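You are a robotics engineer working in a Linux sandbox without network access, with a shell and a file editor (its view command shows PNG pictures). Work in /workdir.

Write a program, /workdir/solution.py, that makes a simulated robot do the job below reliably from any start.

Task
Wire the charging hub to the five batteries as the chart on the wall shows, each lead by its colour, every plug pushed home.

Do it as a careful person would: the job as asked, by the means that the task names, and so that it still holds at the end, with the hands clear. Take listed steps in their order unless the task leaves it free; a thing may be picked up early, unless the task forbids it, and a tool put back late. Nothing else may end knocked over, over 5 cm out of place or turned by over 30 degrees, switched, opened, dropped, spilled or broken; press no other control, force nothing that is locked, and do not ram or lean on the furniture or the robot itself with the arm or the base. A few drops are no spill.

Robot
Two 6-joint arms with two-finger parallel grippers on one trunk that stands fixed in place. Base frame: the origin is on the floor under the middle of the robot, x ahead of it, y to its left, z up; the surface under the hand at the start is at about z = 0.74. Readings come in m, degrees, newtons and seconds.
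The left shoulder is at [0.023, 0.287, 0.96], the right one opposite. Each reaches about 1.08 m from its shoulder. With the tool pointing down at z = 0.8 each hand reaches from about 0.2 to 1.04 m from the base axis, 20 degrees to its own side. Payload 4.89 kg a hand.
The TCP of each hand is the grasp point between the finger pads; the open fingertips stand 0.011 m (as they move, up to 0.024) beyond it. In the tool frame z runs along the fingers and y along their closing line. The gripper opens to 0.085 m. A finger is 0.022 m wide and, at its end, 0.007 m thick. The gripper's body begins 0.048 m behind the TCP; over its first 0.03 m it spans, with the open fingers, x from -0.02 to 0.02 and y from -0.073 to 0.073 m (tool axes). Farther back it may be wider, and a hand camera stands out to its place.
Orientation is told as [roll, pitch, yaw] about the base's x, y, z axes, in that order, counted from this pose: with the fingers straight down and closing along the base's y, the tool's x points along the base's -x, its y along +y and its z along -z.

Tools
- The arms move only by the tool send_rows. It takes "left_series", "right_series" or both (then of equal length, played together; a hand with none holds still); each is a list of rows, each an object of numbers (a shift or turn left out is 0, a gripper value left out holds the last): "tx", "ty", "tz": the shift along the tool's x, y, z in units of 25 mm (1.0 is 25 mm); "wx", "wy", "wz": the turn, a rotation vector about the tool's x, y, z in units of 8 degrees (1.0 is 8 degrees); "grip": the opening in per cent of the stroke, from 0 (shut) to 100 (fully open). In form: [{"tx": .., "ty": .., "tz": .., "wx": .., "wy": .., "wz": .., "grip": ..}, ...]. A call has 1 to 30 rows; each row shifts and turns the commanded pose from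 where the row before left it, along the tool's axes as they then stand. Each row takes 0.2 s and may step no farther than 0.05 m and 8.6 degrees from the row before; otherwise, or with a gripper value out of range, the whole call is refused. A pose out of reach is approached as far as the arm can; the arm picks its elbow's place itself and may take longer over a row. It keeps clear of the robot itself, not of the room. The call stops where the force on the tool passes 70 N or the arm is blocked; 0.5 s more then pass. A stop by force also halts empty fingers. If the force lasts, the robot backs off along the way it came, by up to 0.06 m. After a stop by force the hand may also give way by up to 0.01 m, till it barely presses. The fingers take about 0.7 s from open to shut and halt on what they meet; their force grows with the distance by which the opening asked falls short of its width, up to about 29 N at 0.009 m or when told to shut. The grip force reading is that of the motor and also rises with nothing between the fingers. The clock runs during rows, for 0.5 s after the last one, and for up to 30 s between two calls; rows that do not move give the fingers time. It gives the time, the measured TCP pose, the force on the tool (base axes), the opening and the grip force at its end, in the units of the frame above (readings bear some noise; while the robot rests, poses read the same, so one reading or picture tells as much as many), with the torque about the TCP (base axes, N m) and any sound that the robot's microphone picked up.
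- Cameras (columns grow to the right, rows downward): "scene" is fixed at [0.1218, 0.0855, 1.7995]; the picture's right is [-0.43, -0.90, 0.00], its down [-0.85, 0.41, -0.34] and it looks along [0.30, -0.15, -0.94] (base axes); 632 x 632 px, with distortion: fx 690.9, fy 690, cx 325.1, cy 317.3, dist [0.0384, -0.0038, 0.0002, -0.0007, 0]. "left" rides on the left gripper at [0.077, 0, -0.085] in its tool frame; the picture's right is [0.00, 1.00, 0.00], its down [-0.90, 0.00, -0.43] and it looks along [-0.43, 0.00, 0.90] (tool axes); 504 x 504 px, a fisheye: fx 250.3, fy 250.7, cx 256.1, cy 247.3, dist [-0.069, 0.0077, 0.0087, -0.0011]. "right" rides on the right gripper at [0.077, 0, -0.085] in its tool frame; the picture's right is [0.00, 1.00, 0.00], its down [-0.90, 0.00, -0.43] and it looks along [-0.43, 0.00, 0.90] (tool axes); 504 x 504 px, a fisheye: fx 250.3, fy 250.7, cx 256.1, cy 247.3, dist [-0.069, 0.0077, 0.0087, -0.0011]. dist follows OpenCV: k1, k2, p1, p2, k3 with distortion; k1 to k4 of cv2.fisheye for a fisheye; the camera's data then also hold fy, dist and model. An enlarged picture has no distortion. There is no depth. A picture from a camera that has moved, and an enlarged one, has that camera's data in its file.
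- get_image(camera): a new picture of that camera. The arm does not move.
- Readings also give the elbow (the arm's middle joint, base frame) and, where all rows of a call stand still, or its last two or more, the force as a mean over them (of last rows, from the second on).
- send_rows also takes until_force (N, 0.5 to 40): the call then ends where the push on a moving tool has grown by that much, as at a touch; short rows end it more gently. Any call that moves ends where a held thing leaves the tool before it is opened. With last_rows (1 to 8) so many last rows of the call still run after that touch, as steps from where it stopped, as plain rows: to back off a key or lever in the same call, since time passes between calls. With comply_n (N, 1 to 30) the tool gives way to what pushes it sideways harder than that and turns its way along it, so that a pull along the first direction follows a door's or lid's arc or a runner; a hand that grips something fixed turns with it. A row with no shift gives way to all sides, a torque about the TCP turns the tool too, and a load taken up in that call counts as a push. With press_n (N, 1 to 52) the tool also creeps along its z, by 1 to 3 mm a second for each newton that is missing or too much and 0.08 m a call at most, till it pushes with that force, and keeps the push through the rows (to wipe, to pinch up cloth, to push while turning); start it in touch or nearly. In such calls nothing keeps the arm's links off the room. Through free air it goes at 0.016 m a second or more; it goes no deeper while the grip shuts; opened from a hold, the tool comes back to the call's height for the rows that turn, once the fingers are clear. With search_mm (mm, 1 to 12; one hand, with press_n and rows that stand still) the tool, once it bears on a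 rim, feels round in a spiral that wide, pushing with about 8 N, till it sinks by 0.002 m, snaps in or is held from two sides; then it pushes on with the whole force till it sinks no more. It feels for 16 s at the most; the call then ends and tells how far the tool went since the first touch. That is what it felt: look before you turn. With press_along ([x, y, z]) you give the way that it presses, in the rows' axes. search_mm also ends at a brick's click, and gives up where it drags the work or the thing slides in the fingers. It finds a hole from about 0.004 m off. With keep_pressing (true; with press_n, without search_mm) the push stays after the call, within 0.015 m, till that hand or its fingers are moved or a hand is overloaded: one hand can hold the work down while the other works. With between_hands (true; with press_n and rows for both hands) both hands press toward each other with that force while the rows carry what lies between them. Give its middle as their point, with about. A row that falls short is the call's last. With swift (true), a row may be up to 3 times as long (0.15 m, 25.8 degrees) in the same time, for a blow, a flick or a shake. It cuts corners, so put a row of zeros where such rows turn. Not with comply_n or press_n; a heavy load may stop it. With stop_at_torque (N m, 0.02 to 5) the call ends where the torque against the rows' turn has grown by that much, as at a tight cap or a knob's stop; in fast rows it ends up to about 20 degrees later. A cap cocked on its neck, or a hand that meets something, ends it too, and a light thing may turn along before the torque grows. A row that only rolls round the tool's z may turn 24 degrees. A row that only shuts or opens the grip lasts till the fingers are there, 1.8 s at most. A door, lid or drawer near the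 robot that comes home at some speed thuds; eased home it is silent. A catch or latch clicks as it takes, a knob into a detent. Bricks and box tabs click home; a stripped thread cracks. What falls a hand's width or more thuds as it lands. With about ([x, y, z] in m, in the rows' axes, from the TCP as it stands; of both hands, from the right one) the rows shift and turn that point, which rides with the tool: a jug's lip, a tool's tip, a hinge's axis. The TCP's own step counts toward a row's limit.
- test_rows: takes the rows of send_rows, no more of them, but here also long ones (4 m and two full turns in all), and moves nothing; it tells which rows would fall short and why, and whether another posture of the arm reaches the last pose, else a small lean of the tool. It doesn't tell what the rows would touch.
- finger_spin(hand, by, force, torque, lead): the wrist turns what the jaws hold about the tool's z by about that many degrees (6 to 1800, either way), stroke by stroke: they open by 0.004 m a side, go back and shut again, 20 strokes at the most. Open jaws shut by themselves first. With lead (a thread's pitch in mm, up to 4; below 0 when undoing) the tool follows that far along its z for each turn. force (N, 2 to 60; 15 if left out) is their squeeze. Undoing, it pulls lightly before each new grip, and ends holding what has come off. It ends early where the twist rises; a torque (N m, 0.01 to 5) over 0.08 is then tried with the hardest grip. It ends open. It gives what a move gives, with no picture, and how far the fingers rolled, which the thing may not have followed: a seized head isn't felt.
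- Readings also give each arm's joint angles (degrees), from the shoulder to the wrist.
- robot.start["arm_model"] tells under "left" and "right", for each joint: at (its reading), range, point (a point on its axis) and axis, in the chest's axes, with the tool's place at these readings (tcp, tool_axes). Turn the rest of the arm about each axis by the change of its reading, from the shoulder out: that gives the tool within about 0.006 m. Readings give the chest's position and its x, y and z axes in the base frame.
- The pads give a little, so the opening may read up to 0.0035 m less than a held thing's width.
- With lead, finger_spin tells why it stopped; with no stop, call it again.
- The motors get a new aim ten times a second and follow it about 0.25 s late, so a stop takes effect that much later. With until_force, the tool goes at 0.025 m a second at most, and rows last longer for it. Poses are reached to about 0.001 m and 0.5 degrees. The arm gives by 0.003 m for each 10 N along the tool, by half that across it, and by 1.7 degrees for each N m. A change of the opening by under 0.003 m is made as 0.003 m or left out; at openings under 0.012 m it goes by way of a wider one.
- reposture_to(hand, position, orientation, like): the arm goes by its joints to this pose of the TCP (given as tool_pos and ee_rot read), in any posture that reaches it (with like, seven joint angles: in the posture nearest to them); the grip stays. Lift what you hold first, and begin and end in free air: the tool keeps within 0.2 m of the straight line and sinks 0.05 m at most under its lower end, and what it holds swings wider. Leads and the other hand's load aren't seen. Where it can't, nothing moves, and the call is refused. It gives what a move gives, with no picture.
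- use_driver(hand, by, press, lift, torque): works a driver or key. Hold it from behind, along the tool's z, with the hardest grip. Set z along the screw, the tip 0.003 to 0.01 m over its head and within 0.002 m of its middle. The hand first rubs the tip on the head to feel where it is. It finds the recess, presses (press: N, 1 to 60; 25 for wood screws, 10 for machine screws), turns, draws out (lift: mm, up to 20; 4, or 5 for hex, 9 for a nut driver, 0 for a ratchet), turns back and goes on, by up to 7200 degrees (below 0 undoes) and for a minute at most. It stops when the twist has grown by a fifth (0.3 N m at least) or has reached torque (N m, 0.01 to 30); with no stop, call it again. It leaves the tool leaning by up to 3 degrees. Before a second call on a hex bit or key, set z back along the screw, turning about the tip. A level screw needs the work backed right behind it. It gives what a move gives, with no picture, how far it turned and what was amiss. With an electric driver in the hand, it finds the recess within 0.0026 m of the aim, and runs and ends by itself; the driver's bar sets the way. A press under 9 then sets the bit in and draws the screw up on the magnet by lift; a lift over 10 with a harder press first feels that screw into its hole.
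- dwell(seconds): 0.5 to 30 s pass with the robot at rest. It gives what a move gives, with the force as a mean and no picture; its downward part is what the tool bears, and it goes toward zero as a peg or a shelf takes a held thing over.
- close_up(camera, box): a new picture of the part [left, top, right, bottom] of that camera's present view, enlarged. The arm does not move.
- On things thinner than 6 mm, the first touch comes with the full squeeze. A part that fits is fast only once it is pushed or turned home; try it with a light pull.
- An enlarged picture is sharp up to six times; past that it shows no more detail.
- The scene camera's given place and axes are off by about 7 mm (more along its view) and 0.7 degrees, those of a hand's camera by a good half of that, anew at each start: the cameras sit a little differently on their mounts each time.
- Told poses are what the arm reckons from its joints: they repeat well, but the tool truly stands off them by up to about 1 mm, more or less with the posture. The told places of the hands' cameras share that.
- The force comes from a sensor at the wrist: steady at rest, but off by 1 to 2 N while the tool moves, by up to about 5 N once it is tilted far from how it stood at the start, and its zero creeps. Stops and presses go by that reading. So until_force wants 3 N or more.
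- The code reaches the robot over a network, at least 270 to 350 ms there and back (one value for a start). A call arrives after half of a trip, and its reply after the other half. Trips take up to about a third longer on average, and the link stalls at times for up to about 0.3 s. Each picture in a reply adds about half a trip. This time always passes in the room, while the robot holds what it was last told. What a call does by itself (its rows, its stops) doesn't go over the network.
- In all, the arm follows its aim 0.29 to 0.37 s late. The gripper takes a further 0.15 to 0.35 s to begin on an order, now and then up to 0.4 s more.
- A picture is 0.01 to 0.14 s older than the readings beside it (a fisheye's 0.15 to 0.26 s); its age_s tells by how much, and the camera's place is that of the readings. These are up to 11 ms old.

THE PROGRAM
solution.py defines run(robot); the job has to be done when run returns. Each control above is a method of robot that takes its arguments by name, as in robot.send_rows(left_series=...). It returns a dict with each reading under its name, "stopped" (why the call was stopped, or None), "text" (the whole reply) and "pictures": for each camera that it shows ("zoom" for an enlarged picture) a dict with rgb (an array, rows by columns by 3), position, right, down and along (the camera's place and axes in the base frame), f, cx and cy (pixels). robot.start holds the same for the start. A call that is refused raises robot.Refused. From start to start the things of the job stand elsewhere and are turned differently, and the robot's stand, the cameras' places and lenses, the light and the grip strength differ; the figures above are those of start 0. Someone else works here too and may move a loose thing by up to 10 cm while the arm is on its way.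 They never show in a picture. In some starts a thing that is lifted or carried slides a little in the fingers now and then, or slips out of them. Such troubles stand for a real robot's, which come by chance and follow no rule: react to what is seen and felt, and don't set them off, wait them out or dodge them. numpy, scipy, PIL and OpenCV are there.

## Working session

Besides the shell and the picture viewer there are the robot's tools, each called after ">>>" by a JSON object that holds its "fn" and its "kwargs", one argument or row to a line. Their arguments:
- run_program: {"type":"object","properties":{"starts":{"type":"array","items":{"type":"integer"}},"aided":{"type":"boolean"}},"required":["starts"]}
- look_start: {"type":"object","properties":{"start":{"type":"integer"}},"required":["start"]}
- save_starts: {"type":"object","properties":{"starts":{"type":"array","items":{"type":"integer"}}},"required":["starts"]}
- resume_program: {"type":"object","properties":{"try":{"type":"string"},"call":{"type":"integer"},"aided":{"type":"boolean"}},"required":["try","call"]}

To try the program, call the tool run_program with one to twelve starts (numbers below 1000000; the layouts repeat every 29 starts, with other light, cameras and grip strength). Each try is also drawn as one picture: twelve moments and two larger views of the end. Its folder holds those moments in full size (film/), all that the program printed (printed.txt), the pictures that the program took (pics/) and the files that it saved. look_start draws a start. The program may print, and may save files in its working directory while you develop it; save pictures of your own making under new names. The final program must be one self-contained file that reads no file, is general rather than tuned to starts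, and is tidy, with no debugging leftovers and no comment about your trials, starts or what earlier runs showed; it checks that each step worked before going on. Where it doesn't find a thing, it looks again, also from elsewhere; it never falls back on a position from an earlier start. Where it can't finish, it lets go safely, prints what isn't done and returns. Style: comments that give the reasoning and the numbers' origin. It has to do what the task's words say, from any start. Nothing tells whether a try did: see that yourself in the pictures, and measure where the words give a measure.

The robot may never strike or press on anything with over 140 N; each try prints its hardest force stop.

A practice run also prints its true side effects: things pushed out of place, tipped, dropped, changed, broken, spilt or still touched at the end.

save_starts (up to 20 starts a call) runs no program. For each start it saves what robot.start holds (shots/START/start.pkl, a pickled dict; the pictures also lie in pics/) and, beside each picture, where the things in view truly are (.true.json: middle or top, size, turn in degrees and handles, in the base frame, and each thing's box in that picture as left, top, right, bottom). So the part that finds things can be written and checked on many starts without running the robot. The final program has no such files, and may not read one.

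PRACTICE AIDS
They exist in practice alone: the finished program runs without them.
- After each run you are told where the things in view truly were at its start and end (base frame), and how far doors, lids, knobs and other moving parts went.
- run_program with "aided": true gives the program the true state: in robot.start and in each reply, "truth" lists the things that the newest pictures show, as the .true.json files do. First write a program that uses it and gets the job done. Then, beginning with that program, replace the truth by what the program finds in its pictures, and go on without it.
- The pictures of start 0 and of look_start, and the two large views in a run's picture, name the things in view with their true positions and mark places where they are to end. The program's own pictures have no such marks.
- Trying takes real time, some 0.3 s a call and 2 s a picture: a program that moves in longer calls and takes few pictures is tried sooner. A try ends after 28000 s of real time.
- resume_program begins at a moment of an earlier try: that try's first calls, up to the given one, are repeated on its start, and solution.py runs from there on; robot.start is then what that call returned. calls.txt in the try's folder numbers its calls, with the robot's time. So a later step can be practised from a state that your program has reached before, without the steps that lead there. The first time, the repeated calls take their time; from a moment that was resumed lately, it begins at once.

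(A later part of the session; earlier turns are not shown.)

```bash
cd /workdir && sed -n 1,66p runs/011_start0/log.txt | cut -c1-220; echo ...; sed -n 177,218p runs/011_start0/log.txt | cut -c1-220
```

```text
  21   20.2 find_ports -> None ([0.4917 0.1718 0.7761 0.4917 0.0198 0.7761], [ 0.4924 -0.1032  0.7752  0.4914 -0.3272  0.7752]) ([ 0.0047 -0.0007 -0.0056 -0.0012  0.002   0.0001], [ 0.0001  0.0009 -0.0031 -0.0007  0.003 
  27   28.9 find_chart -> None bA b2 gB g4 oD o5 rC r1 yE y3 
  30   32.4 survey v019 real 60 rW(-108,309,96)-8.9 rS(-55,-236,-84)-0.7 oW(-166,357,87)-1.5 oS(-225,-182,-114)-1.8 yW(-77,190,99)-2.7 yS(-67,-350,-90)-0.5 gW(-147,121,96)0.6 gS(-92,-424,-84)-0.7 bW(-193,128,93)-5.0 bS(-
  30   32.4 work_on <green wide [345.2 121.3 744.1] a[96.  0. -0.]>
  33   40.2   fit v020_examine <green wide [345.4 123.4 743.6] a[95.8  0.  -0.1]> 0.9000 moved [ 1.3 -0.1 -0.6] err [-0.5  0.9 -0.4] true yaw 96.0000 tilt 90 (0.7400, 0.7490)
  33   40.2   fit v020_examine <green small [347.3 123.4 744.1] a[95.6  0.3 -1.9]> 0.5300 moved [ 1.1 -2.  -0.5] err [-53.5 543.5   0.2] true yaw -84.0000 tilt 90 (0.7400, 0.7490)
  36   46.8   touch_down -> 0.0006 left <[346.  117.5 763.6] [95.8  0.   0. ]>
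  37   48.3   grip 0.0000 -> 0.0173 29.1000
  38   49.8   plug_in left <green wide [  6.3   0.  -20.8] a[ 0.   0.  -0.1]>
  41   54.4     fit v021_plug_in <green wide [455.5  58.3 775.8] a[0.6 0.1 1.3]> 0.9100 moved [0.3 0.9 0. ] err [ 1.   0.3 -1.2] true yaw 1.0000 tilt 90 (0.7730, 0.7820)
  41   54.4     port [0.   0.13 0.01]
  42   56.2        True tip [-6.7 -0.4 -0.1] [-0.4 -0.1 -1.2] F [-0.7  0.7 -0.4] 0.0173
  43   57.4        True tip [-4.8 -0.1  0.5] [-0.4 -0.2 -1.2] F [-0.5  0.1 -0.3] 0.0173
  44   58.5        True tip [-2.   0.9 -0.7] [-0.4 -0.2 -1.2] F [-0.9  0.3  0.3] 0.0173
  45   61.5       4.0000 False tip [ 3.2  0.3 -1.4] [-0.5 -0.1 -1.6] F [-0.8 -0.4  0.3] 0.0173
  46   64.5       12 False tip [ 6.2  0.2 -1.2] [-0.5 -0.3 -1.7] F [ 0.3 -1.1  0. ] 0.0173
   [call 47 t 67.8] ['heard: snap']
  47   67.8       28 True tip [10.5  0.  -1.5] [-0.6 -0.1 -1.7] F [-12.   -1.1  -0.3] 0.0173
  48   70.2     grip 0.0240 -> 0.0240 0.1000
  49   71.7   plug_in -> True
  49   71.7 work_on -> None
  52   73.8 survey v023 real 120 rW(-108,309,96)-8.9 rS(-55,-236,-84)-0.7 oW(-166,357,87)-1.5 oS(-224,-182,-111)-1.8 yW(-77,190,99)0.9 yS(-67,-350,-90)-0.5 gS(-93,-415,-84)0.8 bW(-193,128,93)-1.4 bS(-191,-418,-93)-2.0 
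  52   73.8 work_on <yellow wide [414.9 190.5 744.1] a[99.  0. -0.]>
  55   80.8   fit v024_examine <yellow wide [415.4 192.3 743.6] a[98.2 -0.1 -0.6]> 0.9000 moved [ 1.3 -0.3 -0.7] err [ 0.5  0.8 -0.4] true yaw 98.0000 tilt 90 (0.7400, 0.7490)
  55   80.8   fit v024_examine <yellow small [413.6 191.8 744.1] a[98.2 -0.3 -2.2]> 0.5200 moved [ 1.2  1.6 -0.6] err [-12.1 539.8   0.1] true yaw -89.0000 tilt 90 (0.7400, 0.7490)
  58   87.6   touch_down -> 0.0003 left <[416.3 186.3 763.6] [98.2  0.   0. ]>
  59   89.1   grip 0.0000 -> 0.0167 28.4000
  60   90.8   plug_in left <yellow wide [  5.8   0.  -20.8] a[ 0.   0.  -0.6]>
  63   95.6     fit v025_plug_in <yellow wide [455.6  97.1 775.5] a[0.7 0.2 0.8]> 0.8000 moved [ 0.2  1.2 -0.3] err [ 1.1  1.1 -1.5] true yaw 1.0000 tilt 90 (0.7720, 0.7810)
  63   95.6     port [ 0.    0.09 -0.01]
  64   97.5        True tip [-6.8 -0.2 -0.1] [-0.5 -0.3 -0.5] F [-1.1  0.2 -0.2] 0.0173
  65   98.6        True tip [-4.6  0.   0.3] [-0.5 -0.3 -0.5] F [-0.8  0.2  0.1] 0.0173
  66   99.8        True tip [-2.4  0.  -1. ] [-0.5 -0.3 -0.5] F [-0.2 -0.3 -0.3] 0.0173
  67  102.3       4.0000 False tip [ 2.7  0.4 -1.2] [-0.4 -0.3 -0.5] F [-1.2 -0.4 -0.8] 0.0173
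  68  105.4       12 False tip [ 5.8  0.1 -1.4] [-0.5 -0.4 -0.8] F [-1.9  0.  -1.6] 0.0173
   [call 69 t 108.7] ['heard: snap']
  69  108.7       28 True tip [10.3  0.2 -1.4] [-0.5 -0.1 -1.1] F [-15.2   0.5   2. ] 0.0173
  70  110.7     grip 0.0240 -> 0.0240 0.0000
  71  112.2   plug_in -> True
  71  112.2 work_on -> None
  74  114.1 survey v027 real 188 rW(-109,309,96)-0.9 rS(-55,-236,-84)-2.4 oW(-166,357,87)-1.5 oS(-225,-181,-114)-1.8 yS(-66,-345,-93)1.0 gS(-93,-416,-84)0.8 bW(-194,128,93)-1.5 bS(-191,-418,-93)-2.0 
  74  114.1 work_on <yellow small [ 425.9 -344.7  744.1] a[-93.   0.  -0.]>
  77  121.7   fit v028_examine <yellow small [ 427.  -345.8  743.5] a[-92.6  -0.    0.2]> 0.8800 moved [ 0.7  0.1 -0.6] err [ 1.1  0.2 -0.5] true yaw -92.0000 tilt 90 (0.7400, 0.7490)
  80  128.4   touch_down -> 0.0006 right <[ 427.3 -339.8  763.6] [-92.6   0.    0. ]>
  81  130.2   grip 0.0000 -> 0.0132 28.9000
  82  131.7   plug_in right <yellow small [  5.3   0.  -21. ] a[0.  0.  0.2]>
  87  140.8     fit v029_plug_in <yellow small [ 460.1 -326.4  774. ] a[-0.2 -0.1  0.9]> 0.8500 moved [ 2.1  0.3 -1. ] err [ 2.1  0.6 -3. ] true yaw 0.0000 tilt 90 (0.7720, 0.7810)
  87  140.8     port [0.   0.14 0.93]
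  88  142.6        True tip [-7.1  0.2 -0. ] [-0.1 -0.1 -1.3] F [ 0.5 -0.2 -0.9] 0.0127
  89  143.7        True tip [-4.7  0.2  0.1] [-0.1 -0.1 -1.3] F [ 0.3  0.  -1.1] 0.0127
  90  144.8        True tip [-1.3 -0.5 -0. ] [-0.1 -0.1 -1.3] F [ 0.1 -0.1 -0.6] 0.0127
  91  147.2       4.0000 False tip [ 2.  -0.3  0.1] [-0.1 -0.1 -1.3] F [-0.8  0.9 -0.5] 0.0127
  92  149.4       12 False tip [ 2.  -0.3  0.1] [-0.1  0.  -1.3] F [-1.   0.4 -0.8] 0.0127
  93  152.9       28 False tip [ 2.8 -0.5 -1.5] [ 0.  -0.1 -2.7] F [-26.7  -0.5   4.4] 0.0127
  94  152.9     fit v030_plug_in <yellow small [ 471.4 -327.6  777.2] a[ 0.1 -0.4 -0.6]> 0.8800 moved [-1.8 -0.1  2.1] err [ 0.4  0.4 -0.8] true yaw 0.0000 tilt 89 (0.7730, 0.7830)
  95  155.2        True tip [-0.9 -0.6  2.2] [-0.1  0.  -1.3] F [-0.6  0.7  0.1] 0.0127
  96  156.3        True tip [-6.7 -0.1 -0.5] [-0.6  0.2 -1.9] F [ 0.5  0.3 -0.4] 0.0127
  97  157.5        True tip [-4.4 -0.2  0.6] [-0.6  0.2 -1.9] F [-1.3  0.5  0.1] 0.0127
  98  158.6        True tip [-2.1 -0.  -0.4] [-0.6  0.2 -1.9] F [-0.5 -0.6  0.6] 0.0127
  99  160.9       4.0000 False tip [ 1.2  0.2 -0.9] [-0.6  0.2 -1.9] F [-1.2  0.4 -0.9] 0.0127
 100  163.9       12 False tip [ 4.1  0.5 -1.1] [-0.6  0.2 -2.4] F [ 0.5  0.  -0.7] 0.0127
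   [call 101 t 166.8] ['heard: snap']
 101  166.8       28 True tip [ 7.7  0.2 -1.1] [-0.6  0.4 -2.6] F [-13.3  -0.3   2.9] 0.0127
 102  168.7     grip 0.0200 -> 0.0200 0.2000
 103  170.3   plug_in -> True
 103  170.3 work_on -> None
...
 238  408.2 work_on -> None
 241  410.6 survey v056 real 686 oS(-229,-173,-93)-0.3 
 241  410.6 work_on <orange small [ 263.  -172.8  744.1] a[-93.   0.  -0.]>
 244  416.5 work_on -> None
 247  422.2 survey v059 real 701 oS(-229,-173,-93)-1.0 
 247  422.2 work_on <orange small [ 263.  -172.8  744.1] a[-93.   0.  -0.]>
 250  428.1   fit v060_examine <orange wide [ 259.7 -177.6  744.1] a[-90.7   0.1  -1.1]> 0.4000 moved [ 0.4 -2.6 -0.4] err [-216.3 -196.1  -32.9] true yaw 0.0000 tilt 88 (0.7710, 0.7820)
 251  433.3   tow <orange small [ 263.  -172.8  744.1] a[-93.   0.  -0.]>
 256  443.1     touch_down -> 0.0006 right <[ 264.  -129.8  763.6] [-89.   0.   0.]>
 257  444.6     grip 0.0000 -> 0.0024 29.1000
 259  449.9     grip 0.0180 -> 0.0184 0.0000
 260  451.6   tow -> True
 260  451.6 work_on -> None
 263  457.1 survey v062 real 755 oS(-185,-166,-135)-1.4 
 263  457.1 work_on <orange small [ 307.1 -166.1  744.1] a[-135.    0.   -0.]>
 266  464.2   fit v063_examine <orange wide [ 301.8 -166.8  744.4] a[-137.8   -0.1    1. ]> 0.4100 moved [ 0.1 -3.5  0.5] err [-173.8 -185.5  -32.7] true yaw 0.0000 tilt 88 (0.7710, 0.7820)
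 266  464.2 work_on -> None
 269  470.7 survey v065 real 771 oS(-184,-167,-135)-2.1 
 269  470.7 work_on <orange small [ 307.3 -166.8  744.1] a[-135.    0.   -0.]>
 273  484.2   tow <orange small [ 307.3 -166.8  744.1] a[-135.    0.   -0.]>
 279  495.9     touch_down -> 0.0006 right <[ 346.2 -113.5  763.6] [-103.    0.    0.]>
 280  497.4     grip 0.0000 -> 0.0019 29.0000
 282  502.5     grip 0.0180 -> 0.0181 0.0000
 283  504.0   tow -> True
 283  504.0 work_on -> None
 286  507.3 survey v068 real 826 oS(-205,-93,-75)-2.9 
 286  507.3 work_on <orange small [287.  -92.9 744.1] a[-75.   0.  -0.]>
 290  513.7   fit v069_examine <orange small [287.3 -97.5 743.5] a[-75.2   0.   -6.6]> 0.8800 moved [ 1.  -0.1 -2.4] err [ 0.8 -0.5 -3.3] true yaw -75.0000 tilt 82 (0.7390, 0.7550)
 293  519.9   touch_down -> 0.0038 right <[285.8 -91.7 763.6] [-75.2   0.    0. ]>
 294  521.5   grip 0.0000 -> 0.0132 28.6000
 295  523.1   plug_in right <orange small [  5.1   0.  -24.1] a[ 0.   0.  -6.6]>
 298  527.2     fit v070_plug_in <orange small [ 459.7 -270.7  773.1] a[-0.3 -0.2  1.1]> 0.8500 moved [ 1.3  0.4 -0.2] err [ 2.7  0.3 -2.9] true yaw -1.0000 tilt 90 (0.7710, 0.7810)
 298  527.2     port [0.   0.08 0.22]
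 299  529.0        True tip [-7.2  0.1 -0.3] [-0.5  0.5  5.6] F [-0.1  0.5 -0.5] 0.0127
 300  530.2        True tip [-4.8  0.1 -0.2] [-0.5  0.5  5.6] F [-0.7  0.3 -0.4] 0.0127
 301  531.3        True tip [-2.5  0.2 -0.3] [-0.5  0.5  5.6] F [-0.6  0.3 -0.5] 0.0127
 302  533.7       4.0000 False tip [ 2.   0.1 -1.2] [-0.5  0.5  5.2] F [-1.4 -0.2 -0.9] 0.0127
 303  536.8       12 False tip [ 5.2  0.5 -1.4] [-0.4  0.   5.1] F [-1.2  0.8 -2.5] 0.0127
 304  539.5       28 True tip [ 5.7  0.2 -1.4] [-0.4  0.4  4.7] F [-15.6   0.3   3. ] 0.0127
 305  541.5     grip 0.0200 -> 0.0200 0.1000
 306  543.0   plug_in -> True
 306  543.0 work_on -> None
```

```bash
cd /workdir && cat runs/011_start6/log.txt | cut -c1-200 | grep -v "grip 0" | awk '!/^ *[0-9]+ +[0-9.]+ +(True|False) tip/'
```

```text
  21   20.9 find_ports -> None ([ 0.5419  0.0716  0.7767  0.5417 -0.0804  0.7767], [ 0.5422 -0.2034  0.7753  0.541  -0.4274  0.7753]) ([-0.0011 -0.0075 -0.0027 -0.0063  0.0021  0.0063], [ 0.     -0.00
  27   29.5 find_chart -> None bA b2 gB g4 oD o5 rC r1 yE y3 
  30   33.8 survey v019 real 60 rW(-44,166,90)-0.3 rS(-45,-382,-90)0.3 oW(-167,200,87)-1.3 oS(-189,-347,-93)-9.3 yW(-83,124,87)-0.7 yS(-112,-424,-93)-1.3 gW(-229,83,75)-1.8 gS(-195,-448,-87)-1.5 bW(-2
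  30   33.8 work_on <red small [ 496.7 -381.8  744.5] a[-90.   0.  -0.]>
  33   40.9   fit v020_examine <red wide [ 499.7 -381.5  744.3] a[-90.4  -0.4  -2.2]> 0.4700 moved [ 0.5  2.2 -0.7] err [   0.7 -549.     0.3] true yaw 90.0000 tilt 90 (0.7400, 0.7490)
  33   40.9   fit v020_examine <red small [ 497.8 -381.8  743.8] a[-90.2   0.6  -0.3]> 0.8800 moved [ 0.8  0.3 -0.7] err [-0.2  0.2 -0.2] true yaw -90.0000 tilt 90 (0.7400, 0.7490)
  36   47.4   touch_down -> 0.0000 right <[ 492.4 -375.7  767.1] [-90.2  13.    0. ]>
  38   50.4   plug_in right <red small [  5.4   0.  -22.6] a[ 0.   0.  -0.3]>
  41   54.8     fit v021_plug_in <red small [ 508.1 -314.7  773.4] a[ 0.  -0.8 -1.4]> 0.6600 moved [-0.5  0.6 -1.6] err [ 0.1  0.3 -0.5] true yaw -1.0000 tilt 90 (0.7680, 0.7800)
  41   54.8     port [0.   0.27 0.08]
  45   60.2       4.0000 False tip [-1.6  0.3 -0.1] [-1.1  0.8  1.5] F [-1.  -1.   1.2] 0.0135
  46   63.0       12 False tip [ 0.7  0.5 -0.3] [-1.2  1.   1.3] F [-2.4 -0.2 -0.4] 0.0135
  47   63.0     fit v022_plug_in <red small [ 521.1 -314.5  775.2] a[ 0.2 -0.6 -1.5]> 0.7500 moved [-0.3  0.2 -0.2] err [-0.9  0.5  0.3] true yaw -1.0000 tilt 91 (0.7690, 0.7820)
  52   70.8       4.0000 False tip [ 0.2  0.3 -0.8] [-1.6  1.8  2.7] F [-1.5 -0.7 -1. ] 0.0135
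  53   73.4       12 False tip [ 0.9  0.6 -0.4] [-1.5  1.7  2.4] F [-3.3 -0.5 -1. ] 0.0135
  54   73.4     fit v023_plug_in <red small [ 521.2 -314.4  775.2] a[-0.2 -0.6 -0.9]> 0.7200 moved [-0.3  0.   0.1] err [-0.8  0.6  0.3] true yaw -2.0000 tilt 92 (0.7680, 0.7820)
  59   80.9       4.0000 False tip [-0.6 -0.4  1.8] [-1.5  2.2  3.3] F [-0.9 -0.2 -0.7] 0.0135
  60   83.1       12 False tip [-0.6 -0.2  1.8] [-1.5  2.4  3.1] F [-1.2 -0.4 -0.9] 0.0135
  61   83.1     fit v024_plug_in <red small [ 520.9 -315.7  775.9] a[-0.4 -0.4  0.6]> 0.7300 moved [ 0.9 -0.4 -1.1] err [-0.1  0.3 -1.1] true yaw -2.0000 tilt 93 (0.7700, 0.7840)
  66   90.4       4.0000 False tip [-1.1  0.3 -1.7] [-1.5  2.9  2.8] F [-0.3 -0.3  0.6] 0.0135
  67   93.4       12 False tip [ 2.1  0.5 -1.9] [-1.4  2.9  2. ] F [-1.8 -0.3 -0.6] 0.0135
  68   96.9       28 False tip [ 2.8  0.5 -2.6] [-1.3  2.8  1.2] F [-26.2  -0.4   6.4] 0.0135
  69   96.9     fit v025_plug_in <red small [ 521.6 -314.7  775.9] a[-0.5 -0.7 -0.4]> 0.7000 moved [-1.9 -0.1  2.9] err [-1.4  0.4  0.9] true yaw -1.0000 tilt 93 (0.7680, 0.7810)
  74  104.3       4.0000 False tip [-0.8  1.2 -0.3] [-1.5  3.4  1.5] F [-1.3 -0.1 -0.3] 0.0132
  75  106.9       12 False tip [ 0.9  1.  -0.1] [-1.5  3.3  1.1] F [ 0.3 -0.3 -1. ] 0.0132
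  76  106.9     fit v026_plug_in <red small [ 521.3 -313.7  775.3] a[-1.  -0.4  0.6]> 0.8200 moved [-0.3  0.1  0.2] err [-1.7  0.3  1.3] true yaw -2.0000 tilt 95 (0.7680, 0.7810)
  81  114.2       4.0000 False tip [-1.5 -1.2  0.2] [-0.6  3.6  0.3] F [-2.   0.3 -0.9] 0.0132
  82  116.5       12 False tip [-1.5 -1.2  0.3] [-0.7  3.6  0.3] F [-2.1  0.1 -0.7] 0.0132
  83  116.5     fit v027_plug_in <red small [ 521.  -316.1  773.5] a[-0.4 -0.2  2.4]> 0.8100 moved [ 1.8  0.2 -1.5] err [-0.  -0.1 -1.6] true yaw -1.0000 tilt 94 (0.7690, 0.7810)
  84  118.9   plug_in -> False
  84  118.9   put_down right <red small [  5.4   0.  -22.6] a[ 0.   0.  -0.3]> <red small [ 496.7 -381.8  744.5] a[-90.   0.  -0.]>
  89  129.7   put_down -> None
  89  129.7 work_on -> None
  92  133.4 survey v029 real 236 rW(-40,172,78)-0.3 rS(-86,-371,-87)-0.3 oW(-167,201,87)-1.3 oS(-188,-347,-93)-8.9 yW(-83,124,87)-0.7 yS(-112,-424,-93)-1.3 gW(-229,84,75)-1.8 gS(-194,-448,-87)-1.5 bW(
  92  133.4 work_on <red small [ 455.4 -370.7  744.5] a[-87.   0.  -0.]>
  95  140.0   fit v030_examine <red small [ 455.7 -370.7  743.9] a[-89.7  -0.1  -0.3]> 0.8800 moved [ 0.8  0.3 -0.7] err [-0.3  0.3 -0.1] true yaw -89.0000 tilt 90 (0.7400, 0.7490)
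  98  146.6   touch_down -> 0.0007 right <[ 455.7 -364.7  764. ] [-89.7   0.    0. ]>
 100  149.6   plug_in right <red small [  6.2   0.  -21. ] a[ 0.   0.  -0.3]>
 103  154.0     fit v031_plug_in <red small [ 508.6 -314.6  774.3] a[-0.8 -0.2  0.3]> 0.7300 moved [-0.3 -0.1 -0.9] err [ 0.6 -0.6 -1.7] true yaw -1.0000 tilt 90 (0.7710, 0.7810)
 103  154.0     port [ 0.    0.15 -0.62]
 107  160.2       4.0000 False tip [ 1.1  0.4 -0.3] [0.3 0.5 0.1] F [-1.6 -0.4 -0.8] 0.0132
 108  162.9       12 False tip [ 2.9  0.4 -0.4] [ 0.2  0.4 -0.4] F [-0.9 -0.8 -1.4] 0.0132
   [call 109 t 166.2] ['heard: snap']
 109  166.2       28 True tip [ 6.8  0.  -0.5] [ 0.3  0.2 -0.7] F [-17.5  -0.8   4. ] 0.0129
 111  169.8   plug_in -> True
 111  169.8 work_on -> None
 114  171.7 survey v033 real 297 rW(-42,156,81)1.2 oW(-167,201,87)-1.3 oS(-189,-346,-93)-1.5 yW(-83,124,87)-0.7 yS(-112,-423,-93)-1.3 gW(-229,84,75)-1.8 gS(-195,-448,-87)-1.5 bW(-202,-0,78)-1.6 bS(-22
 114  171.7 work_on <red wide [499.2 156.2 744.5] a[81.  0. -0.]>
 117  178.7   fit v034_examine <red wide [499.9 158.4 743.9] a[79.7 -0.1  0.1]> 0.8900 moved [ 0.9 -0.5 -0.5] err [-0.1  0.9 -0.1] true yaw 80.0000 tilt 90 (0.7400, 0.7490)
 117  178.7   fit v034_examine <red small [498.1 158.5 744.5] a[79.7 -0.2 -1.8]> 0.5200 moved [ 0.7  1.3 -0.5] err [-27.2 471.5 -31.4] true yaw 0.0000 tilt 90 (0.7710, 0.7810)
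 120  185.3   touch_down -> -0.0006 left <[498.9 152.5 764. ] [79.7  0.   0. ]>
 122  188.7   plug_in left <red wide [  5.8   0.  -19.8] a[0.  0.  0.1]>
 127  197.5     fit v035_plug_in <red wide [507.1  72.2 777.2] a[ 0.1 -0.1  0.7]> 0.8300 moved [1.3 0.2 0.3] err [ 0.6  1.2 -0.8] true yaw 0.0000 tilt 90 (0.7730, 0.7820)
 127  197.5     port [ 0.    0.26 -0.03]
 131  204.1       4.0000 False tip [ 2.5 -0.6 -0.6] [-0.1 -0.1 -0.7] F [-0.2  1.  -0.1] 0.0168
 132  207.0       12 False tip [ 5.5 -0.2 -0.7] [-0.   0.1 -1.2] F [-0.2  0.7  0.3] 0.0168
   [call 133 t 210.3] ['heard: snap']
 133  210.3       28 True tip [10.1 -0.1 -0.8] [-0.   0.5 -1.4] F [-13.3   3.8   3.8] 0.0168
 135  213.8   plug_in -> True
 135  213.8 work_on -> None
 138  215.4 survey v037 real 373 oW(-167,201,87)-1.3 oS(-188,-346,-93)-1.5 yW(-83,124,87)-0.7 yS(-112,-423,-93)-1.3 gW(-229,84,75)-1.8 gS(-195,-448,-87)-1.5 bW(-202,-0,78)-1.6 bS(-220,-543,-87)-1.8 
 138  215.4 work_on <yellow wide [458.8 123.8 744.5] a[87.  0. -0.]>
 141  221.8   fit v038_examine <yellow wide [459.2 126.2 744. ] a[86.9 -0.1 -0.2]> 0.9000 moved [ 0.9  0.1 -0.5] err [0.1 0.7 0. ] true yaw 87.0000 tilt 90 (0.7400, 0.7490)
 141  221.8   fit v038_examine <yellow small [457.3 126.1 744.5] a[87.  -0.3 -1.6]> 0.5200 moved [ 0.7  2.  -0.4] err [ 26.2 546.1   0.6] true yaw -93.0000 tilt 90 (0.7400, 0.7490)
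 144  228.4   touch_down -> -0.0004 left <[458.8 120.2 764. ] [86.9  0.   0. ]>
 146  231.7   plug_in left <yellow wide [  5.7   0.  -19.9] a[ 0.   0.  -0.2]>
 149  236.0     fit v039_plug_in <yellow wide [508.2  -3.7 775.4] a[ 0.7 -0.4  1.8]> 0.8100 moved [ 1.7  0.4 -0.3] err [ 1.7  1.3 -1.6] true yaw 1.0000 tilt 90 (0.7720, 0.7810)
 149  236.0     port [0.   0.15 0.11]
 153  242.6       4.0000 False tip [ 1.8 -0.1 -1.4] [-0.2  0.4 -1.5] F [ 0.   1.1 -2.9] 0.0168
 154  245.4       12 False tip [ 5.2  0.6 -1.3] [-0.2  0.5 -2. ] F [ 2.5  0.5 -0.9] 0.0168
   [call 155 t 248.9] ['heard: snap']
 155  248.9       28 True tip [10.6  0.4 -1.4] [-0.1  0.6 -2. ] F [-12.1   3.1   0.2] 0.0168
 157  252.3   plug_in -> True
 157  252.3 work_on -> None
 160  254.2 survey v041 real 446 oW(-167,201,87)-1.3 oS(-189,-346,-96)-7.5 yS(-110,-405,-93)1.7 gW(-229,84,75)-1.8 gS(-195,-448,-87)-1.5 bW(-202,-0,78)-1.6 bS(-220,-543,-87)-1.8 
 160  254.2 work_on <yellow small [ 431.4 -404.7  744.5] a[-93.   0.  -0.]>
 163  260.7   fit v042_examine <yellow small [ 431.8 -405.6  743.8] a[-93.2  -0.1  -0.5]> 0.8700 moved [ 0.8 -0.1 -0.8] err [-0.1 -0.6 -0.2] true yaw -93.0000 tilt 90 (0.7400, 0.7490)
 166  267.2   touch_down -> 0.0003 right <[ 432.1 -399.6  764. ] [-93.2   0.    0. ]>
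 168  270.2   plug_in right <yellow small [  6.1   0.  -21.3] a[ 0.   0.  -0.5]>
 173  279.5     fit v043_plug_in <yellow small [ 508.5 -426.6  773.5] a[-0.7 -0.3  1.9]> 0.8600 moved [-0.2  0.3 -1.3] err [ 0.5 -0.5 -2.6] true yaw -1.0000 tilt 90 (0.7710, 0.7810)
 173  279.5     port [0.   0.08 0.11]
 177  285.5       4.0000 False tip [-0.1  0.6 -0.9] [-0.   0.1 -1.5] F [-1.6 -0.7 -4. ] 0.0129
 178  288.7       12 False tip [ 4.2  0.3 -1.2] [-0.   0.3 -1.7] F [-1.4 -0.4 -1.2] 0.0129
   [call 179 t 291.6] ['heard: snap']
 179  291.6       28 True tip [ 7.5  0.2 -1.2] [-0.1  0.1 -2.1] F [-14.5  -1.2   0.9] 0.0129
 181  295.1   plug_in -> True
 181  295.1 work_on -> None
 184  296.8 survey v045 real 521 oW(-167,201,87)-1.3 oS(-189,-347,-93)-1.5 gW(-229,84,75)-1.8 gS(-195,-448,-87)-1.6 bW(-202,-1,78)-1.6 bS(-220,-543,-87)-1.8 
 184  296.8 work_on <orange wide [374.9 200.6 744.5] a[87.  0. -0.]>
 187  302.8   fit v046_examine <orange wide [374.8 202.9 744.1] a[87.6 -0.1  0. ]> 0.9000 moved [ 0.9  0.2 -0.4] err [-0.2  0.4  0.1] true yaw 88.0000 tilt 90 (0.7400, 0.7490)
 190  309.4   touch_down -> -0.0003 left <[374.6 196.9 764. ] [87.6  0.   0. ]>
 192  312.4   plug_in left <orange wide [  5.6   0.  -19.8] a[0. 0. 0.]>
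 195  316.8     fit v047_plug_in <orange wide [507.7 -80.6 775.7] a[ 0.9 -0.3  2.2]> 0.8200 moved [ 2.   0.3 -0.4] err [ 2.2  0.4 -1.3] true yaw 1.0000 tilt 90 (0.7730, 0.7820)
 195  316.8     port [0.   0.06 0.08]
 199  323.8       4.0000 False tip [ 4.3  0.2 -1.4] [-0.7  0.4 -2.1] F [-0.4  0.5 -0.5] 0.0171
 200  326.8       12 False tip [ 6.9  0.4 -1.3] [-0.7  0.4 -2.1] F [ 0.3  0.2 -0.7] 0.0171
   [call 201 t 329.9] ['heard: snap']
 201  329.9       28 True tip [11.3  0.1 -1.8] [-0.7  0.6 -2.6] F [-9.1  2.6  2.1] 0.0171
 203  333.3   plug_in -> True
 203  333.3 work_on -> None
 206  335.6 survey v049 real 581 oS(-187,-346,-93)0.0 gW(-229,89,84)-1.8 gS(-195,-456,-93)-1.6 bW(-209,1,75)-1.7 bS(-220,-543,-87)-1.8 
 206  335.6 work_on <orange small [ 355.1 -346.3  744.5] a[-93.   0.  -0.]>
 209  341.8   fit v050_examine <orange small [ 354.5 -347.2  743.8] a[-93.7  -0.1  -1.1]> 0.8800 moved [ 0.9 -0.3 -0.9] err [-0.4 -0.2 -0.1] true yaw -93.0000 tilt 90 (0.7400, 0.7490)
 212  348.3   touch_down -> 0.0005 right <[ 354.8 -341.2  764. ] [-93.7   0.    0. ]>
 214  355.7   plug_in right <orange small [  6.4   0.  -20.9] a[ 0.   0.  -1.1]>
 217  360.3     fit v051_plug_in <orange small [ 507.6 -370.   775.1] a[0.3 0.1 0.2]> 0.7500 moved [-1.   1.7 -0.6] err [-0.4  0.  -0.9] true yaw 1.0000 tilt 91 (0.7710, 0.7810)
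 217  360.3     port [ 0.    0.41 -0.13]
 221  365.8       4.0000 False tip [-1.5  0.   0.4] [-1.2  0.1  1.4] F [-0.9  0.   0.1] 0.0132
 222  368.7       12 False tip [1.  0.9 0.3] [-1.1  0.2  0.9] F [ 0.6  0.2 -0.5] 0.0132
 223  368.7     fit v052_plug_in <orange small [ 521.3 -370.9  777.2] a[-0.1  0.1 -4.3]> 0.7400 moved [-0.1 -0.9  0.5] err [-1.7  0.1  0.3] true yaw -1.0000 tilt 88 (0.7710, 0.7830)
 228  376.1       4.0000 False tip [-0.3  0.1  0.2] [-1.6  0.2  5. ] F [-1.2 -0.5  0.3] 0.0132
 229  378.8       12 False tip [1.9 0.4 0.1] [-1.6  0.2  5. ] F [-0.9 -0.3 -0.1] 0.0129
   [call 230 t 382.3] ['heard: snap']
 230  382.3       28 True tip [5.7 0.5 0.4] [-1.3  0.1  4.4] F [-22.4  -0.2   7.5] 0.0129
 232  385.8   plug_in -> True
 232  385.8 work_on -> None
 235  387.4 survey v054 real 687 gW(-234,-33,108)-1.9 gS(-114,-402,171)-0.9 bW(-210,0,78)-1.7 bS(-220,-542,-87)-1.8 
 235  387.4 work_on <green small [ 428.2 -402.4  744.5] a[171.   0.  -0.]>
 236  387.4   NO REACH right <[ 434.1 -403.4  764. ] [171.   0.   0.]> (row 7, 8 (row 7: joint 6 at its end (1 is at the shoulder); short by 0.009 m and 14.0 degrees; another posture of the arm reache
 239  396.3   fit v055_examine <green small [ 422.1 -401.1  745.8] a[167.7  -1.5  -1.9]> 0.5300 moved [ 3.9 -0.1  0.8] err [-5.   0.5 -6.1] true yaw 178.0000 tilt 67 (0.7370, 0.7680)
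 240  396.3   NO REACH right <[ 427.9 -402.4  764. ] [167.7   0.    0. ]> (row 13, 14 (row 13: joint 6 at its end (1 is at the shoulder); short by 0.001 m and 10.0 degrees; another posture of the arm 
 243  403.4   touch_down -> 0.0007 right <[ 427.9 -402.4  764. ] [-192.3    0.     0. ]>
 249  412.8 work_on -> None
 252  419.5 survey v057 real 728 gW(-234,-33,108)-1.9 gS(-113,-403,171)-1.6 bW(-210,0,78)-1.7 bS(-220,-542,-87)-1.8 
 252  419.5 work_on <green small [ 428.2 -403.1  744.5] a[171.   0.  -0.]>
 253  419.5   NO REACH right <[ 434.1 -404.1  764. ] [171.   0.   0.]> (row 7, 8 (row 7: joint 6 at its end (1 is at the shoulder); short by 0.01 m and 14.0 degrees; another posture of the arm reaches
 256  428.7   fit v058_examine <green small [ 425.7 -402.7  745.1] a[166.2  -1.4  -2.5]> 0.4700 moved [-0.1 -0.4  0. ] err [-1.3 -1.1 -6.8] true yaw 176.0000 tilt 68 (0.7380, 0.7670)
 257  428.7   NO REACH right <[ 431.5 -404.1  764. ] [166.2   0.    0. ]> (row 13, 14 (row 13: joint 6 at its end (1 is at the shoulder); short by 0.001 m and 9.0 degrees; another posture of the arm r
 260  435.8   touch_down -> 0.0006 right <[ 431.5 -404.1  764. ] [-193.8    0.     0. ]>
 267  451.6   tow <green small [ 428.2 -403.1  744.5] a[171.   0.  -0.]>
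 267  451.6   tow -> False
 267  451.6 work_on -> None
 269  451.6 survey v060 real 769 gW(-234,-33,108)-1.9 gS(-114,-404,171)-2.3 bW(-210,0,78)-1.7 bS(-220,-542,-87)-1.8 
 269  451.6 work_on <blue wide [332.    0.4 744.5] a[78.  0. -0.]>
 272  457.0   fit v061_examine <blue wide [333.3   3.  743.9] a[76.6 -0.2 -1.3]> 0.8900 moved [ 0.9 -0.5 -0.9] err [ 0.2  0.5 -0.1] true yaw 77.0000 tilt 90 (0.7400, 0.7490)
 272  457.0   fit v061_examine <blue small [335.1   2.4 744.4] a[76.4  0.2 -2.8]> 0.5300 moved [ 0.7 -2.4 -0.8] err [ 11.6 540.5   0.5] true yaw -87.0000 tilt 90 (0.7400, 0.7490)
 275  463.6   touch_down -> -0.0005 left <[331.9  -2.8 764. ] [76.6  0.   0. ]>
 277  466.6   plug_in left <blue wide [  5.5   0.  -19.9] a[ 0.   0.  -1.3]>
 280  470.6     fit v062_plug_in <blue wide [506.5  34.  777. ] a[ 0.6 -0.   1.7]> 0.8000 moved [0.9 0.  1.2] err [ 1.  1. -0.] true yaw 1.0000 tilt 91 (0.7720, 0.7820)
 280  470.6     port [0.   0.13 0.11]
 284  476.6       4.0000 False tip [ 0.6 -0.1 -0.4] [-0.8 -0.2 -0.3] F [0.6 0.2 0.1] 0.0171
 285  480.0       12 False tip [ 5.5 -0.2 -0.9] [-0.9 -0.2 -0.9] F [ 0.4 -0.2 -0.2] 0.0171
   [call 286 t 483.3] ['heard: snap']
 286  483.3       28 True tip [10.   0.  -0.7] [-0.9  0.1 -1.1] F [-12.8   0.5   2.2] 0.0171
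 288  486.7   plug_in -> True
 288  486.7 work_on -> None
 291  488.6 survey v064 real 837 gW(-241,-43,87)-1.9 gS(-115,-405,171)-2.3 bS(-217,-432,-99)-0.5 
 291  488.6 work_on <blue small [ 325.1 -431.5  744.5] a[-99.   0.  -0.]>
 294  494.8   fit v065_examine <blue small [ 324.8 -432.4  743.6] a[-99.   -0.6  -0.1]> 0.8700 moved [ 0.8 -0.2 -0.9] err [-0.9 -0.4 -0.4] true yaw -99.0000 tilt 90 (0.7400, 0.7490)
 297  501.4   touch_down -> 0.0004 right <[ 328.5 -426.9  765.8] [-99.   -7.2   0. ]>
 299  504.4   plug_in right <blue small [  6.1   0.  -21.9] a[ 0.   0.  -0.1]>
 303  510.3     fit v066_plug_in <blue small [ 509.  -204.1  775.1] a[-0.9  0.6 -0.8]> 0.6700 moved [-1.6 -0.5 -1.4] err [-0.  -0.1 -0.9] true yaw -1.0000 tilt 90 (0.7710, 0.7810)
 303  510.3     port [ 0.    0.2  -1.04]
 307  516.1       4.0000 False tip [-0.4 -0.3  0.2] [-0.  -0.5  1.1] F [-1.6 -0.1 -0.3] 0.0135
 308  518.5       12 False tip [ 0.9 -0.3  0.4] [ 0.1 -0.6  0.6] F [-0.5 -0.7 -0.3] 0.0135
 309  518.5     fit v067_plug_in <blue small [ 522.1 -202.4  775.8] a[-0.2  0.2 -0.6]> 0.7200 moved [-0.1  1.1  1. ] err [-0.9  0.6 -0.2] true yaw 0.0000 tilt 91 (0.7700, 0.7810)
 314  526.1       4.0000 False tip [-0.6 -0.5  0.4] [-0.  -0.8  1. ] F [-1.5  0.1  0. ] 0.0132
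 315  528.1       12 False tip [-0.5 -0.4  0.5] [ 0.1 -0.8  0.7] F [-1.1 -0.1 -0.3] 0.0132
 316  528.1     fit v068_plug_in <blue small [ 521.7 -203.7  773.5] a[-0.1  0.2  2. ]> 0.7300 moved [ 1.  -0.2 -0.7] err [ 0.7  0.3 -1.6] true yaw 0.0000 tilt 92 (0.7690, 0.7810)
 321  535.8       4.0000 False tip [-0.3  0.2  2.3] [-0.3 -1.  -1.5] F [-1.6 -0.2 -0.4] 0.0132
 322  538.1       12 False tip [-0.3  0.4  2.2] [-0.2 -0.9 -2. ] F [-1.5 -0.5 -0.4] 0.0132
 323  538.1     fit v069_plug_in <blue small [ 521.7 -202.9  776.1] a[-0.2  0.2  0.1]> 0.7400 moved [ 0.7 -0.2 -0.3] err [ 0.7  0.1 -1.9] true yaw 0.0000 tilt 89 (0.7730, 0.7830)
 328  545.8       4.0000 False tip [ 0.2  0.5 -0.9] [-0.2 -0.9 -1.9] F [-1.  -0.3  1.6] 0.0132
 329  548.8       12 False tip [ 3.1  0.3 -0.9] [-0.2 -0.9 -1.9] F [-2.  -0.1  2.7] 0.0132
   [call 330 t 552.1] ['heard: snap']
 330  552.1       28 True tip [ 7.1  0.3 -1.4] [-0.2 -1.  -2.6] F [-15.4  -1.7   6. ] 0.0132
 332  556.1   plug_in -> True
 332  556.1 work_on -> None
 335  558.6 survey v071 real 965 gW(-242,-36,102)-1.9 gS(-115,-405,171)-2.3 
 335  558.6 work_on <green wide [300.  -35.8 744.5] a[102.   0.  -0.]>
 338  564.6   fit v072_examine <green wide [299.5 -33.6 744. ] a[103.4   0.1  -0.1]> 0.8900 moved [ 0.8  0.6 -0.5] err [-0.4  0.9  0. ] true yaw 103.0000 tilt 90 (0.7400, 0.7490)
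 338  564.6   fit v072_examine <green small [301.3 -33.4 744.5] a[103.2   0.2  -1.6]> 0.5300 moved [ 0.7 -1.3 -0.4] err [-126.2  368.6   -8.4] true yaw 178.0000 tilt 67 (0.7370, 0.7680)
 341  571.3   touch_down -> -0.0006 left <[300.9 -39.5 764. ] [103.4   0.    0. ]>
 343  574.5   plug_in left <green wide [  6.7   0.  -19.7] a[ 0.   0.  -0.1]>
 346  579.3     fit v073_plug_in <green wide [507.8 -42.7 776.8] a[ 0.5 -0.5  1.3]> 0.7900 moved [1.3 0.1 0.4] err [ 1.3  0.3 -0.2] true yaw 0.0000 tilt 90 (0.7730, 0.7820)
 346  579.3     port [0.   0.21 0.19]
 350  586.1       4.0000 False tip [ 3.  -0.4 -0.9] [-0.4  0.2 -1.4] F [-0.7  0.4  0.3] 0.0171
 351  589.0       12 False tip [ 5.7  0.3 -1. ] [-0.3  0.2 -1.4] F [-1.8  0.4 -0.8] 0.0171
   [call 352 t 592.2] ['heard: snap']
 352  592.2       28 True tip [10.6 -0.3 -1.2] [-0.3  0.4 -1.9] F [-12.2   2.8   2.8] 0.0171
 354  595.7   plug_in -> True
 354  595.7 work_on -> None
 357  597.8 survey v075 real 1038 gS(-120,-410,162)-0.9 
 357  597.8 work_on <green small [ 421.5 -410.4  744.5] a[162.   0.  -0.]>
 358  597.8   NO REACH right <[ 427.2 -412.2  764. ] [162.   0.   0.]> (row 7, 8 (row 7: joint 6 at its end (1 is at the shoulder); short by 0.005 m and 6.0 degrees; another posture of the arm reaches
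 359  597.8   NO REACH right <[ 427.2 -412.2  764. ] [-198.    0.    0.]> (row 9 (row 9: joint 6 at its end (1 is at the shoulder); short by 0.091 m and 2.0 degrees; another posture of the arm reaches
 360  597.8   NO REACH right <[ 428.  -409.7  765.8] [162.    7.2   0. ]> (row 8 (row 8: joint 6 at its end (1 is at the shoulder); short by 0.062 m and 1.0 degrees; another posture of the arm reaches
 361  597.8   NO REACH right <[ 428.  -409.7  765.8] [-198.     7.2    0. ]> (row 8, 9 (row 8: joint 6 at its end (1 is at the shoulder); short by 0.005 m and 7.0 degrees; another posture of the arm r
 361  597.8 work_on -> None
 363  597.8 survey v077 real 1044 gS(-120,-410,159)-1.6 
 363  597.8 work_on <green small [ 421.6 -410.   744.5] a[159.   0.  -0.]>
 364  597.8   NO REACH right <[ 427.2 -412.2  764. ] [159.   0.   0.]> (row 7, 8 (row 7: joint 6 at its end (1 is at the shoulder); short by 0.002 m and 3.0 degrees; another posture of the arm reaches
 365  597.8   NO REACH right <[ 427.2 -412.2  764. ] [-201.    0.    0.]> (row 8, 9 (row 8: joint 6 at its end (1 is at the shoulder); short by 0.003 m and 6.0 degrees; another posture of the arm reac
 368  608.7   fit v078_examine <green small [ 418.4 -408.7  743.5] a[158.1   1.6   0.7]> 0.6600 moved [ 0.7 -0.3 -0.8] err [-2.7  0.5 -7.5] true yaw -180.0000 tilt 78 (0.7390, 0.7640)
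 369  608.7   NO REACH right <[ 424. -411.  764.] [158.1   0.    0. ]> (row 1, 2 (row 1: joint 6 at its end (1 is at the shoulder); short by 0.003 m and 3.0 degrees; another posture of the arm reaches
 370  608.7   NO REACH right <[ 424. -411.  764.] [158.1   0.    0. ]> (row 2, 3 (row 2: joint 6 at its end (1 is at the shoulder); short by 0.003 m and 3.0 degrees; another posture of the arm reaches
 371  608.7   NO REACH right <[ 424. -411.  764.] [-201.9    0.     0. ]> (row 14, 15 (row 14: joint 6 at its end (1 is at the shoulder); short by 0.001 m and 6.0 degrees; another posture of the arm r
 374  616.2   touch_down -> 0.0004 right <[ 425.  -408.4  765.8] [158.1   7.2   0. ]>
 378  626.5   tow <green small [ 421.6 -410.   744.5] a[159.   0.  -0.]>
 383  635.7     touch_down -> 0.0008 right <[ 453.4 -251.8  764. ] [-77.   0.   0.]>
   [call 385 t 640.9] ['heard: pop']
 387  643.9   tow -> True
 387  643.9 work_on -> None
 390  646.9 survey v080 real 1111 gS(-140,-396,-135)-2.4 
 390  646.9 work_on <green small [ 401.5 -396.4  744.5] a[-135.    0.   -0.]>
 393  653.8   fit v081_examine <green small [ 399.2 -397.9  745. ] a[-137.1   -1.9  -11.8]> 0.7300 moved [ 1.1  0.1 -2.6] err [-2.3 -1.5 -4.6] true yaw -132.0000 tilt 77 (0.7380, 0.7620)
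 396  660.2   touch_down -> 0.0006 right <[ 403.6 -393.9  764. ] [-137.1    0.     0. ]>
 398  663.2   plug_in right <green small [  6.2   0.  -19.7] a[  0.    0.  -11.8]>
 401  669.0     fit v082_plug_in <green small [ 506.9 -259.   775.1] a[ 0.3 -1.1 -1.3]> 0.6700 moved [-2.6  0.5  0.9] err [ 1.9 -0.1 -1.8] true yaw 0.0000 tilt 89 (0.7710, 0.7830)
 401  669.0     port [0.   0.16 0.01]
 405  675.7       4.0000 False tip [ 3.2  0.  -0.8] [-1.   0.8 13.6] F [-0.9 -0.3  0. ] 0.0132
 406  678.6       12 False tip [ 4.9  0.6 -0.7] [-1.   0.8 13.2] F [-0.3 -0.3 -0.2] 0.0132
 407  681.3       28 True tip [ 5.1  0.7 -0.8] [-0.9  0.7 12.4] F [-21.4   1.    4.8] 0.0132
 409  684.7   plug_in -> True
 409  684.7 work_on -> None
 409  684.7 inspect
 412  688.7   fit v083_inspect <green wide [526.7 -42.3 776.7] a[-0.1  0.  -0. ]> 0.0000 moved [0. 0. 0.] err [41.2 15.7 31.7] true yaw 17.0000 tilt 87 (0.7400, 0.7510)
 413  688.7   fit v084_inspect <yellow wide [527.3  -4.5 776.7] a[0.7 0.  0.2]> 0.9100 moved [0.5 0.  0.1] err [0.8 0.5 0.7] true yaw 1.0000 tilt 89 (0.7710, 0.7810)
 414  688.7   fit v085_inspect <red wide [527.3  71.6 776.7] a[ 0.1 -0.   0.2]> 0.8500 moved [ 0.4 -0.   0. ] err [0.8 0.6 0.7] true yaw 0.0000 tilt 89 (0.7710, 0.7810)
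 415  688.7   fit v086_inspect <blue wide [529.4  33.9 776.7] a[0.1 0.2 0.2]> 0.6100 moved [2.6 0.3 0. ] err [2.9 0.9 0.7] true yaw 0.0000 tilt 90 (0.7710, 0.7810)
 416  688.7   fit v087_inspect <orange wide [527.3 -80.6 776.7] a[0.6 0.  0.3]> 0.8700 moved [ 0.6 -0.1  0.1] err [0.8 0.4 0.7] true yaw 0.0000 tilt 89 (0.7710, 0.7810)
 419  696.2   fit v088_inspect <orange small [ 526.7 -371.3  775.1] a[-0.5 -0.  -0.2]> 0.8600 moved [ 0.4 -0.  -0.1] err [-0.3 -0.3 -0.8] true yaw 0.0000 tilt 90 (0.7710, 0.7810)
 420  696.2   fit v089_inspect <blue small [ 527.8 -203.4  775.2] a[-0.4  0.   0.2]> 0.8200 moved [ 0.6 -0.  -0. ] err [ 0.8 -0.3 -0.8] true yaw 0.0000 tilt 90 (0.7710, 0.7810)
 421  696.2   fit v090_inspect <green small [ 524.1 -258.3  775.1] a[-2.4  0.  -0.3]> 0.8200 moved [-2.8  0.5 -0.2] err [ 0.1  0.8 -1.9] true yaw -1.0000 tilt 86 (0.7710, 0.7830)
 422  696.2   fit v091_inspect <yellow small [ 526.3 -426.9  775.1] a[-2.   0.1  0.2]> 0.8300 moved [ 0.2 -0.  -0.1] err [-0.7  0.1  0.1] true yaw -1.0000 tilt 91 (0.7700, 0.7810)
 423  696.2   fit v092_inspect <red small [ 527.2 -314.8  775.2] a[-0.3 -0.   0. ]> 0.8800 moved [ 0.5  0.5 -0. ] err [ 0.2  0.2 -0.8] true yaw 0.0000 tilt 90 (0.7710, 0.7810)
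 423  696.2 inspect -> None
 426  701.3 survey v094 real 1201 gW(-58,-59,18)-1.7 
 426  701.3 work_on <green wide [484.1 -58.9 744.5] a[18.  0. -0.]>
 426  701.3   drag_out <green wide [484.1 -58.9 744.5] a[18.  0. -0.]>
 430  711.5     touch_down -> -0.0004 left <[479.4 -61.4 773. ] [0. 0. 0.]>
 432  715.1   drag_out -> True
 432  715.1 work_on -> None
 435  717.2 survey v096 real 1232 gW(-67,-58,21)-0.4 
 435  717.2 work_on <green wide [474.5 -57.6 744.5] a[21.  0. -0.]>
 438  721.5   fit v097_examine <green wide [477.3 -56.2 743.9] a[18.6 -0.1 -2.6]> 0.9000 moved [ 1.1  0.3 -1.2] err [ 0.8  0.6 -2.1] true yaw 19.0000 tilt 86 (0.7390, 0.7520)
 438  721.5   fit v097_examine <green small [477.1 -57.6 744.7] a[14.9 -1.  -1.9]> 0.3500 moved [ 0.4 -1.9 -0.2] err [-46.9 199.9 -32.2] true yaw -1.0000 tilt 87 (0.7710, 0.7830)
 441  728.1   touch_down -> -0.0008 left <[470.9 -56.1 765.6] [18.6 -5.5  0. ]>
 443  731.1   plug_in left <green wide [  6.6   0.  -20.1] a[ 0.   0.  -2.6]>
 446  733.6     fit v098_plug_in <green wide [506.4 -42.5 776.8] a[ 0.6  1.1 -0.4]> 0.7800 moved [-0.1  0.3  0.1] err [ 0.9  0.5 -0.2] true yaw 1.0000 tilt 89 (0.7710, 0.7830)
 446  733.6     port [0.   0.19 0.24]
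 450  740.1       4.0000 False tip [ 2.3 -0.2 -1. ] [-0.6 -1.2  2.5] F [-0.4  0.  -0.2] 0.0177
 451  742.7       12 False tip [ 3.6  0.2 -0.9] [-0.5 -1.   2.8] F [-1.5  0.3 -0.6] 0.0177
 452  746.7       28 False tip [ 3.8 -0.  -1.3] [-0.4 -0.8  1.4] F [-1.2  0.3  0.1] 0.0177
 453  746.7     fit v099_plug_in <green wide [518.9 -41.9 779.7] a[ 0.2  1.2 -3. ]> 0.8200 moved [-2.8  0.4  2.9] err [-1.6  1.1  2.7] true yaw 0.0000 tilt 88 (0.7710, 0.7830)
 458  753.8       4.0000 False tip [-1.   0.3  0.8] [-0.5 -1.9  4. ] F [-0.2 -0.6  2.4] 0.0171
 459  756.6       12 False tip [1.4 0.6 0.9] [-0.5 -1.9  3.6] F [-0.2  0.2  2.3] 0.0171
 460  756.6     fit v100_plug_in <green wide [518.6 -41.7 778.8] a[ 0.4  0.4 -0.5]> 0.7800 moved [-0.5  0.   0.7] err [-1.9  1.3  3.8] true yaw 0.0000 tilt 91 (0.7700, 0.7810)
 465  763.9       4.0000 False tip [-0.2  0.5  1.7] [-1.  -2.   4.1] F [-0.5  0.3  0.2] 0.0171
 466  766.4       12 False tip [1.6 0.7 1.6] [-1.  -1.9  3.8] F [ 2.1  0.2 -0.2] 0.0171
   [call 467 t 770.7] ['heard: snap']
 467  770.7       28 True tip [7.2 0.4 1.6] [-1.1 -2.   3.2] F [-19.4   5.2   6.1] 0.0171
 469  774.1   plug_in -> True
 469  774.1 work_on -> None
 469  774.1 inspect
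 472  778.7   fit v101_inspect <green wide [527.4 -42.3 776.7] a[-0.4 -0.1  0.3]> 0.9000 moved [ 0.7 -0.1  0.1] err [-0.1  0.7  0.7] true yaw 0.0000 tilt 91 (0.7710, 0.7810)
 473  778.7   fit v102_inspect <yellow wide [527.5  -4.6 776.7] a[0.7 0.  0.2]> 0.9000 moved [ 0.8 -0.1  0.1] err [1.  0.4 0.7] true yaw 1.0000 tilt 89 (0.7710, 0.7810)
 474  778.7   fit v103_inspect <red wide [527.5  71.5 776.7] a[0.1 0.  0.2]> 0.8600 moved [ 0.6 -0.1  0. ] err [1.  0.5 0.7] true yaw 0.0000 tilt 89 (0.7710, 0.7810)
 475  778.7   fit v104_inspect <blue wide [530.2  33.8 776.7] a[0.  0.2 0.3]> 0.5800 moved [3.4 0.2 0.1] err [3.7 0.8 0.7] true yaw 0.0000 tilt 90 (0.7710, 0.7810)
 476  778.7   fit v105_inspect <orange wide [527.4 -80.3 776.7] a[0.3 0.  0.4]> 0.8600 moved [0.8 0.1 0.1] err [0.9 0.6 0.7] true yaw 0.0000 tilt 89 (0.7710, 0.7810)
 479  785.9   fit v106_inspect <orange small [ 526.5 -371.3  775.2] a[-0.5 -0.  -0.1]> 0.8500 moved [ 0.2 -0.  -0.1] err [-0.5 -0.3 -0.8] true yaw 0.0000 tilt 90 (0.7710, 0.7810)
 480  785.9   fit v107_inspect <blue small [ 527.6 -203.1  775.2] a[-0.3 -0.   0.1]> 0.8300 moved [ 0.4  0.2 -0. ] err [ 0.6 -0.1 -0.8] true yaw 0.0000 tilt 90 (0.7710, 0.7810)
 481  785.9   fit v108_inspect <green small [ 523.6 -257.2  775.2] a[-5.1  0.1 -0.3]> 0.8500 moved [-3.4  0.9 -0.2] err [ 0.6  0.  -1.8] true yaw -4.0000 tilt 88 (0.7710, 0.7820)
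 482  785.9   fit v109_inspect <yellow small [ 526.  -426.9  775.1] a[-2.   0.1  0.2]> 0.8300 moved [ 0.   0.  -0.1] err [-1.   0.2 -0.9] true yaw -1.0000 tilt 91 (0.7700, 0.7810)
 483  785.9   fit v110_inspect <red small [ 526.9 -314.8  775.2] a[-0.4 -0.   0. ]> 0.8800 moved [ 0.3  0.5 -0.1] err [-0.1  0.2 -0.8] true yaw 0.0000 tilt 90 (0.7710, 0.7810)
 483  785.9 inspect -> None
```

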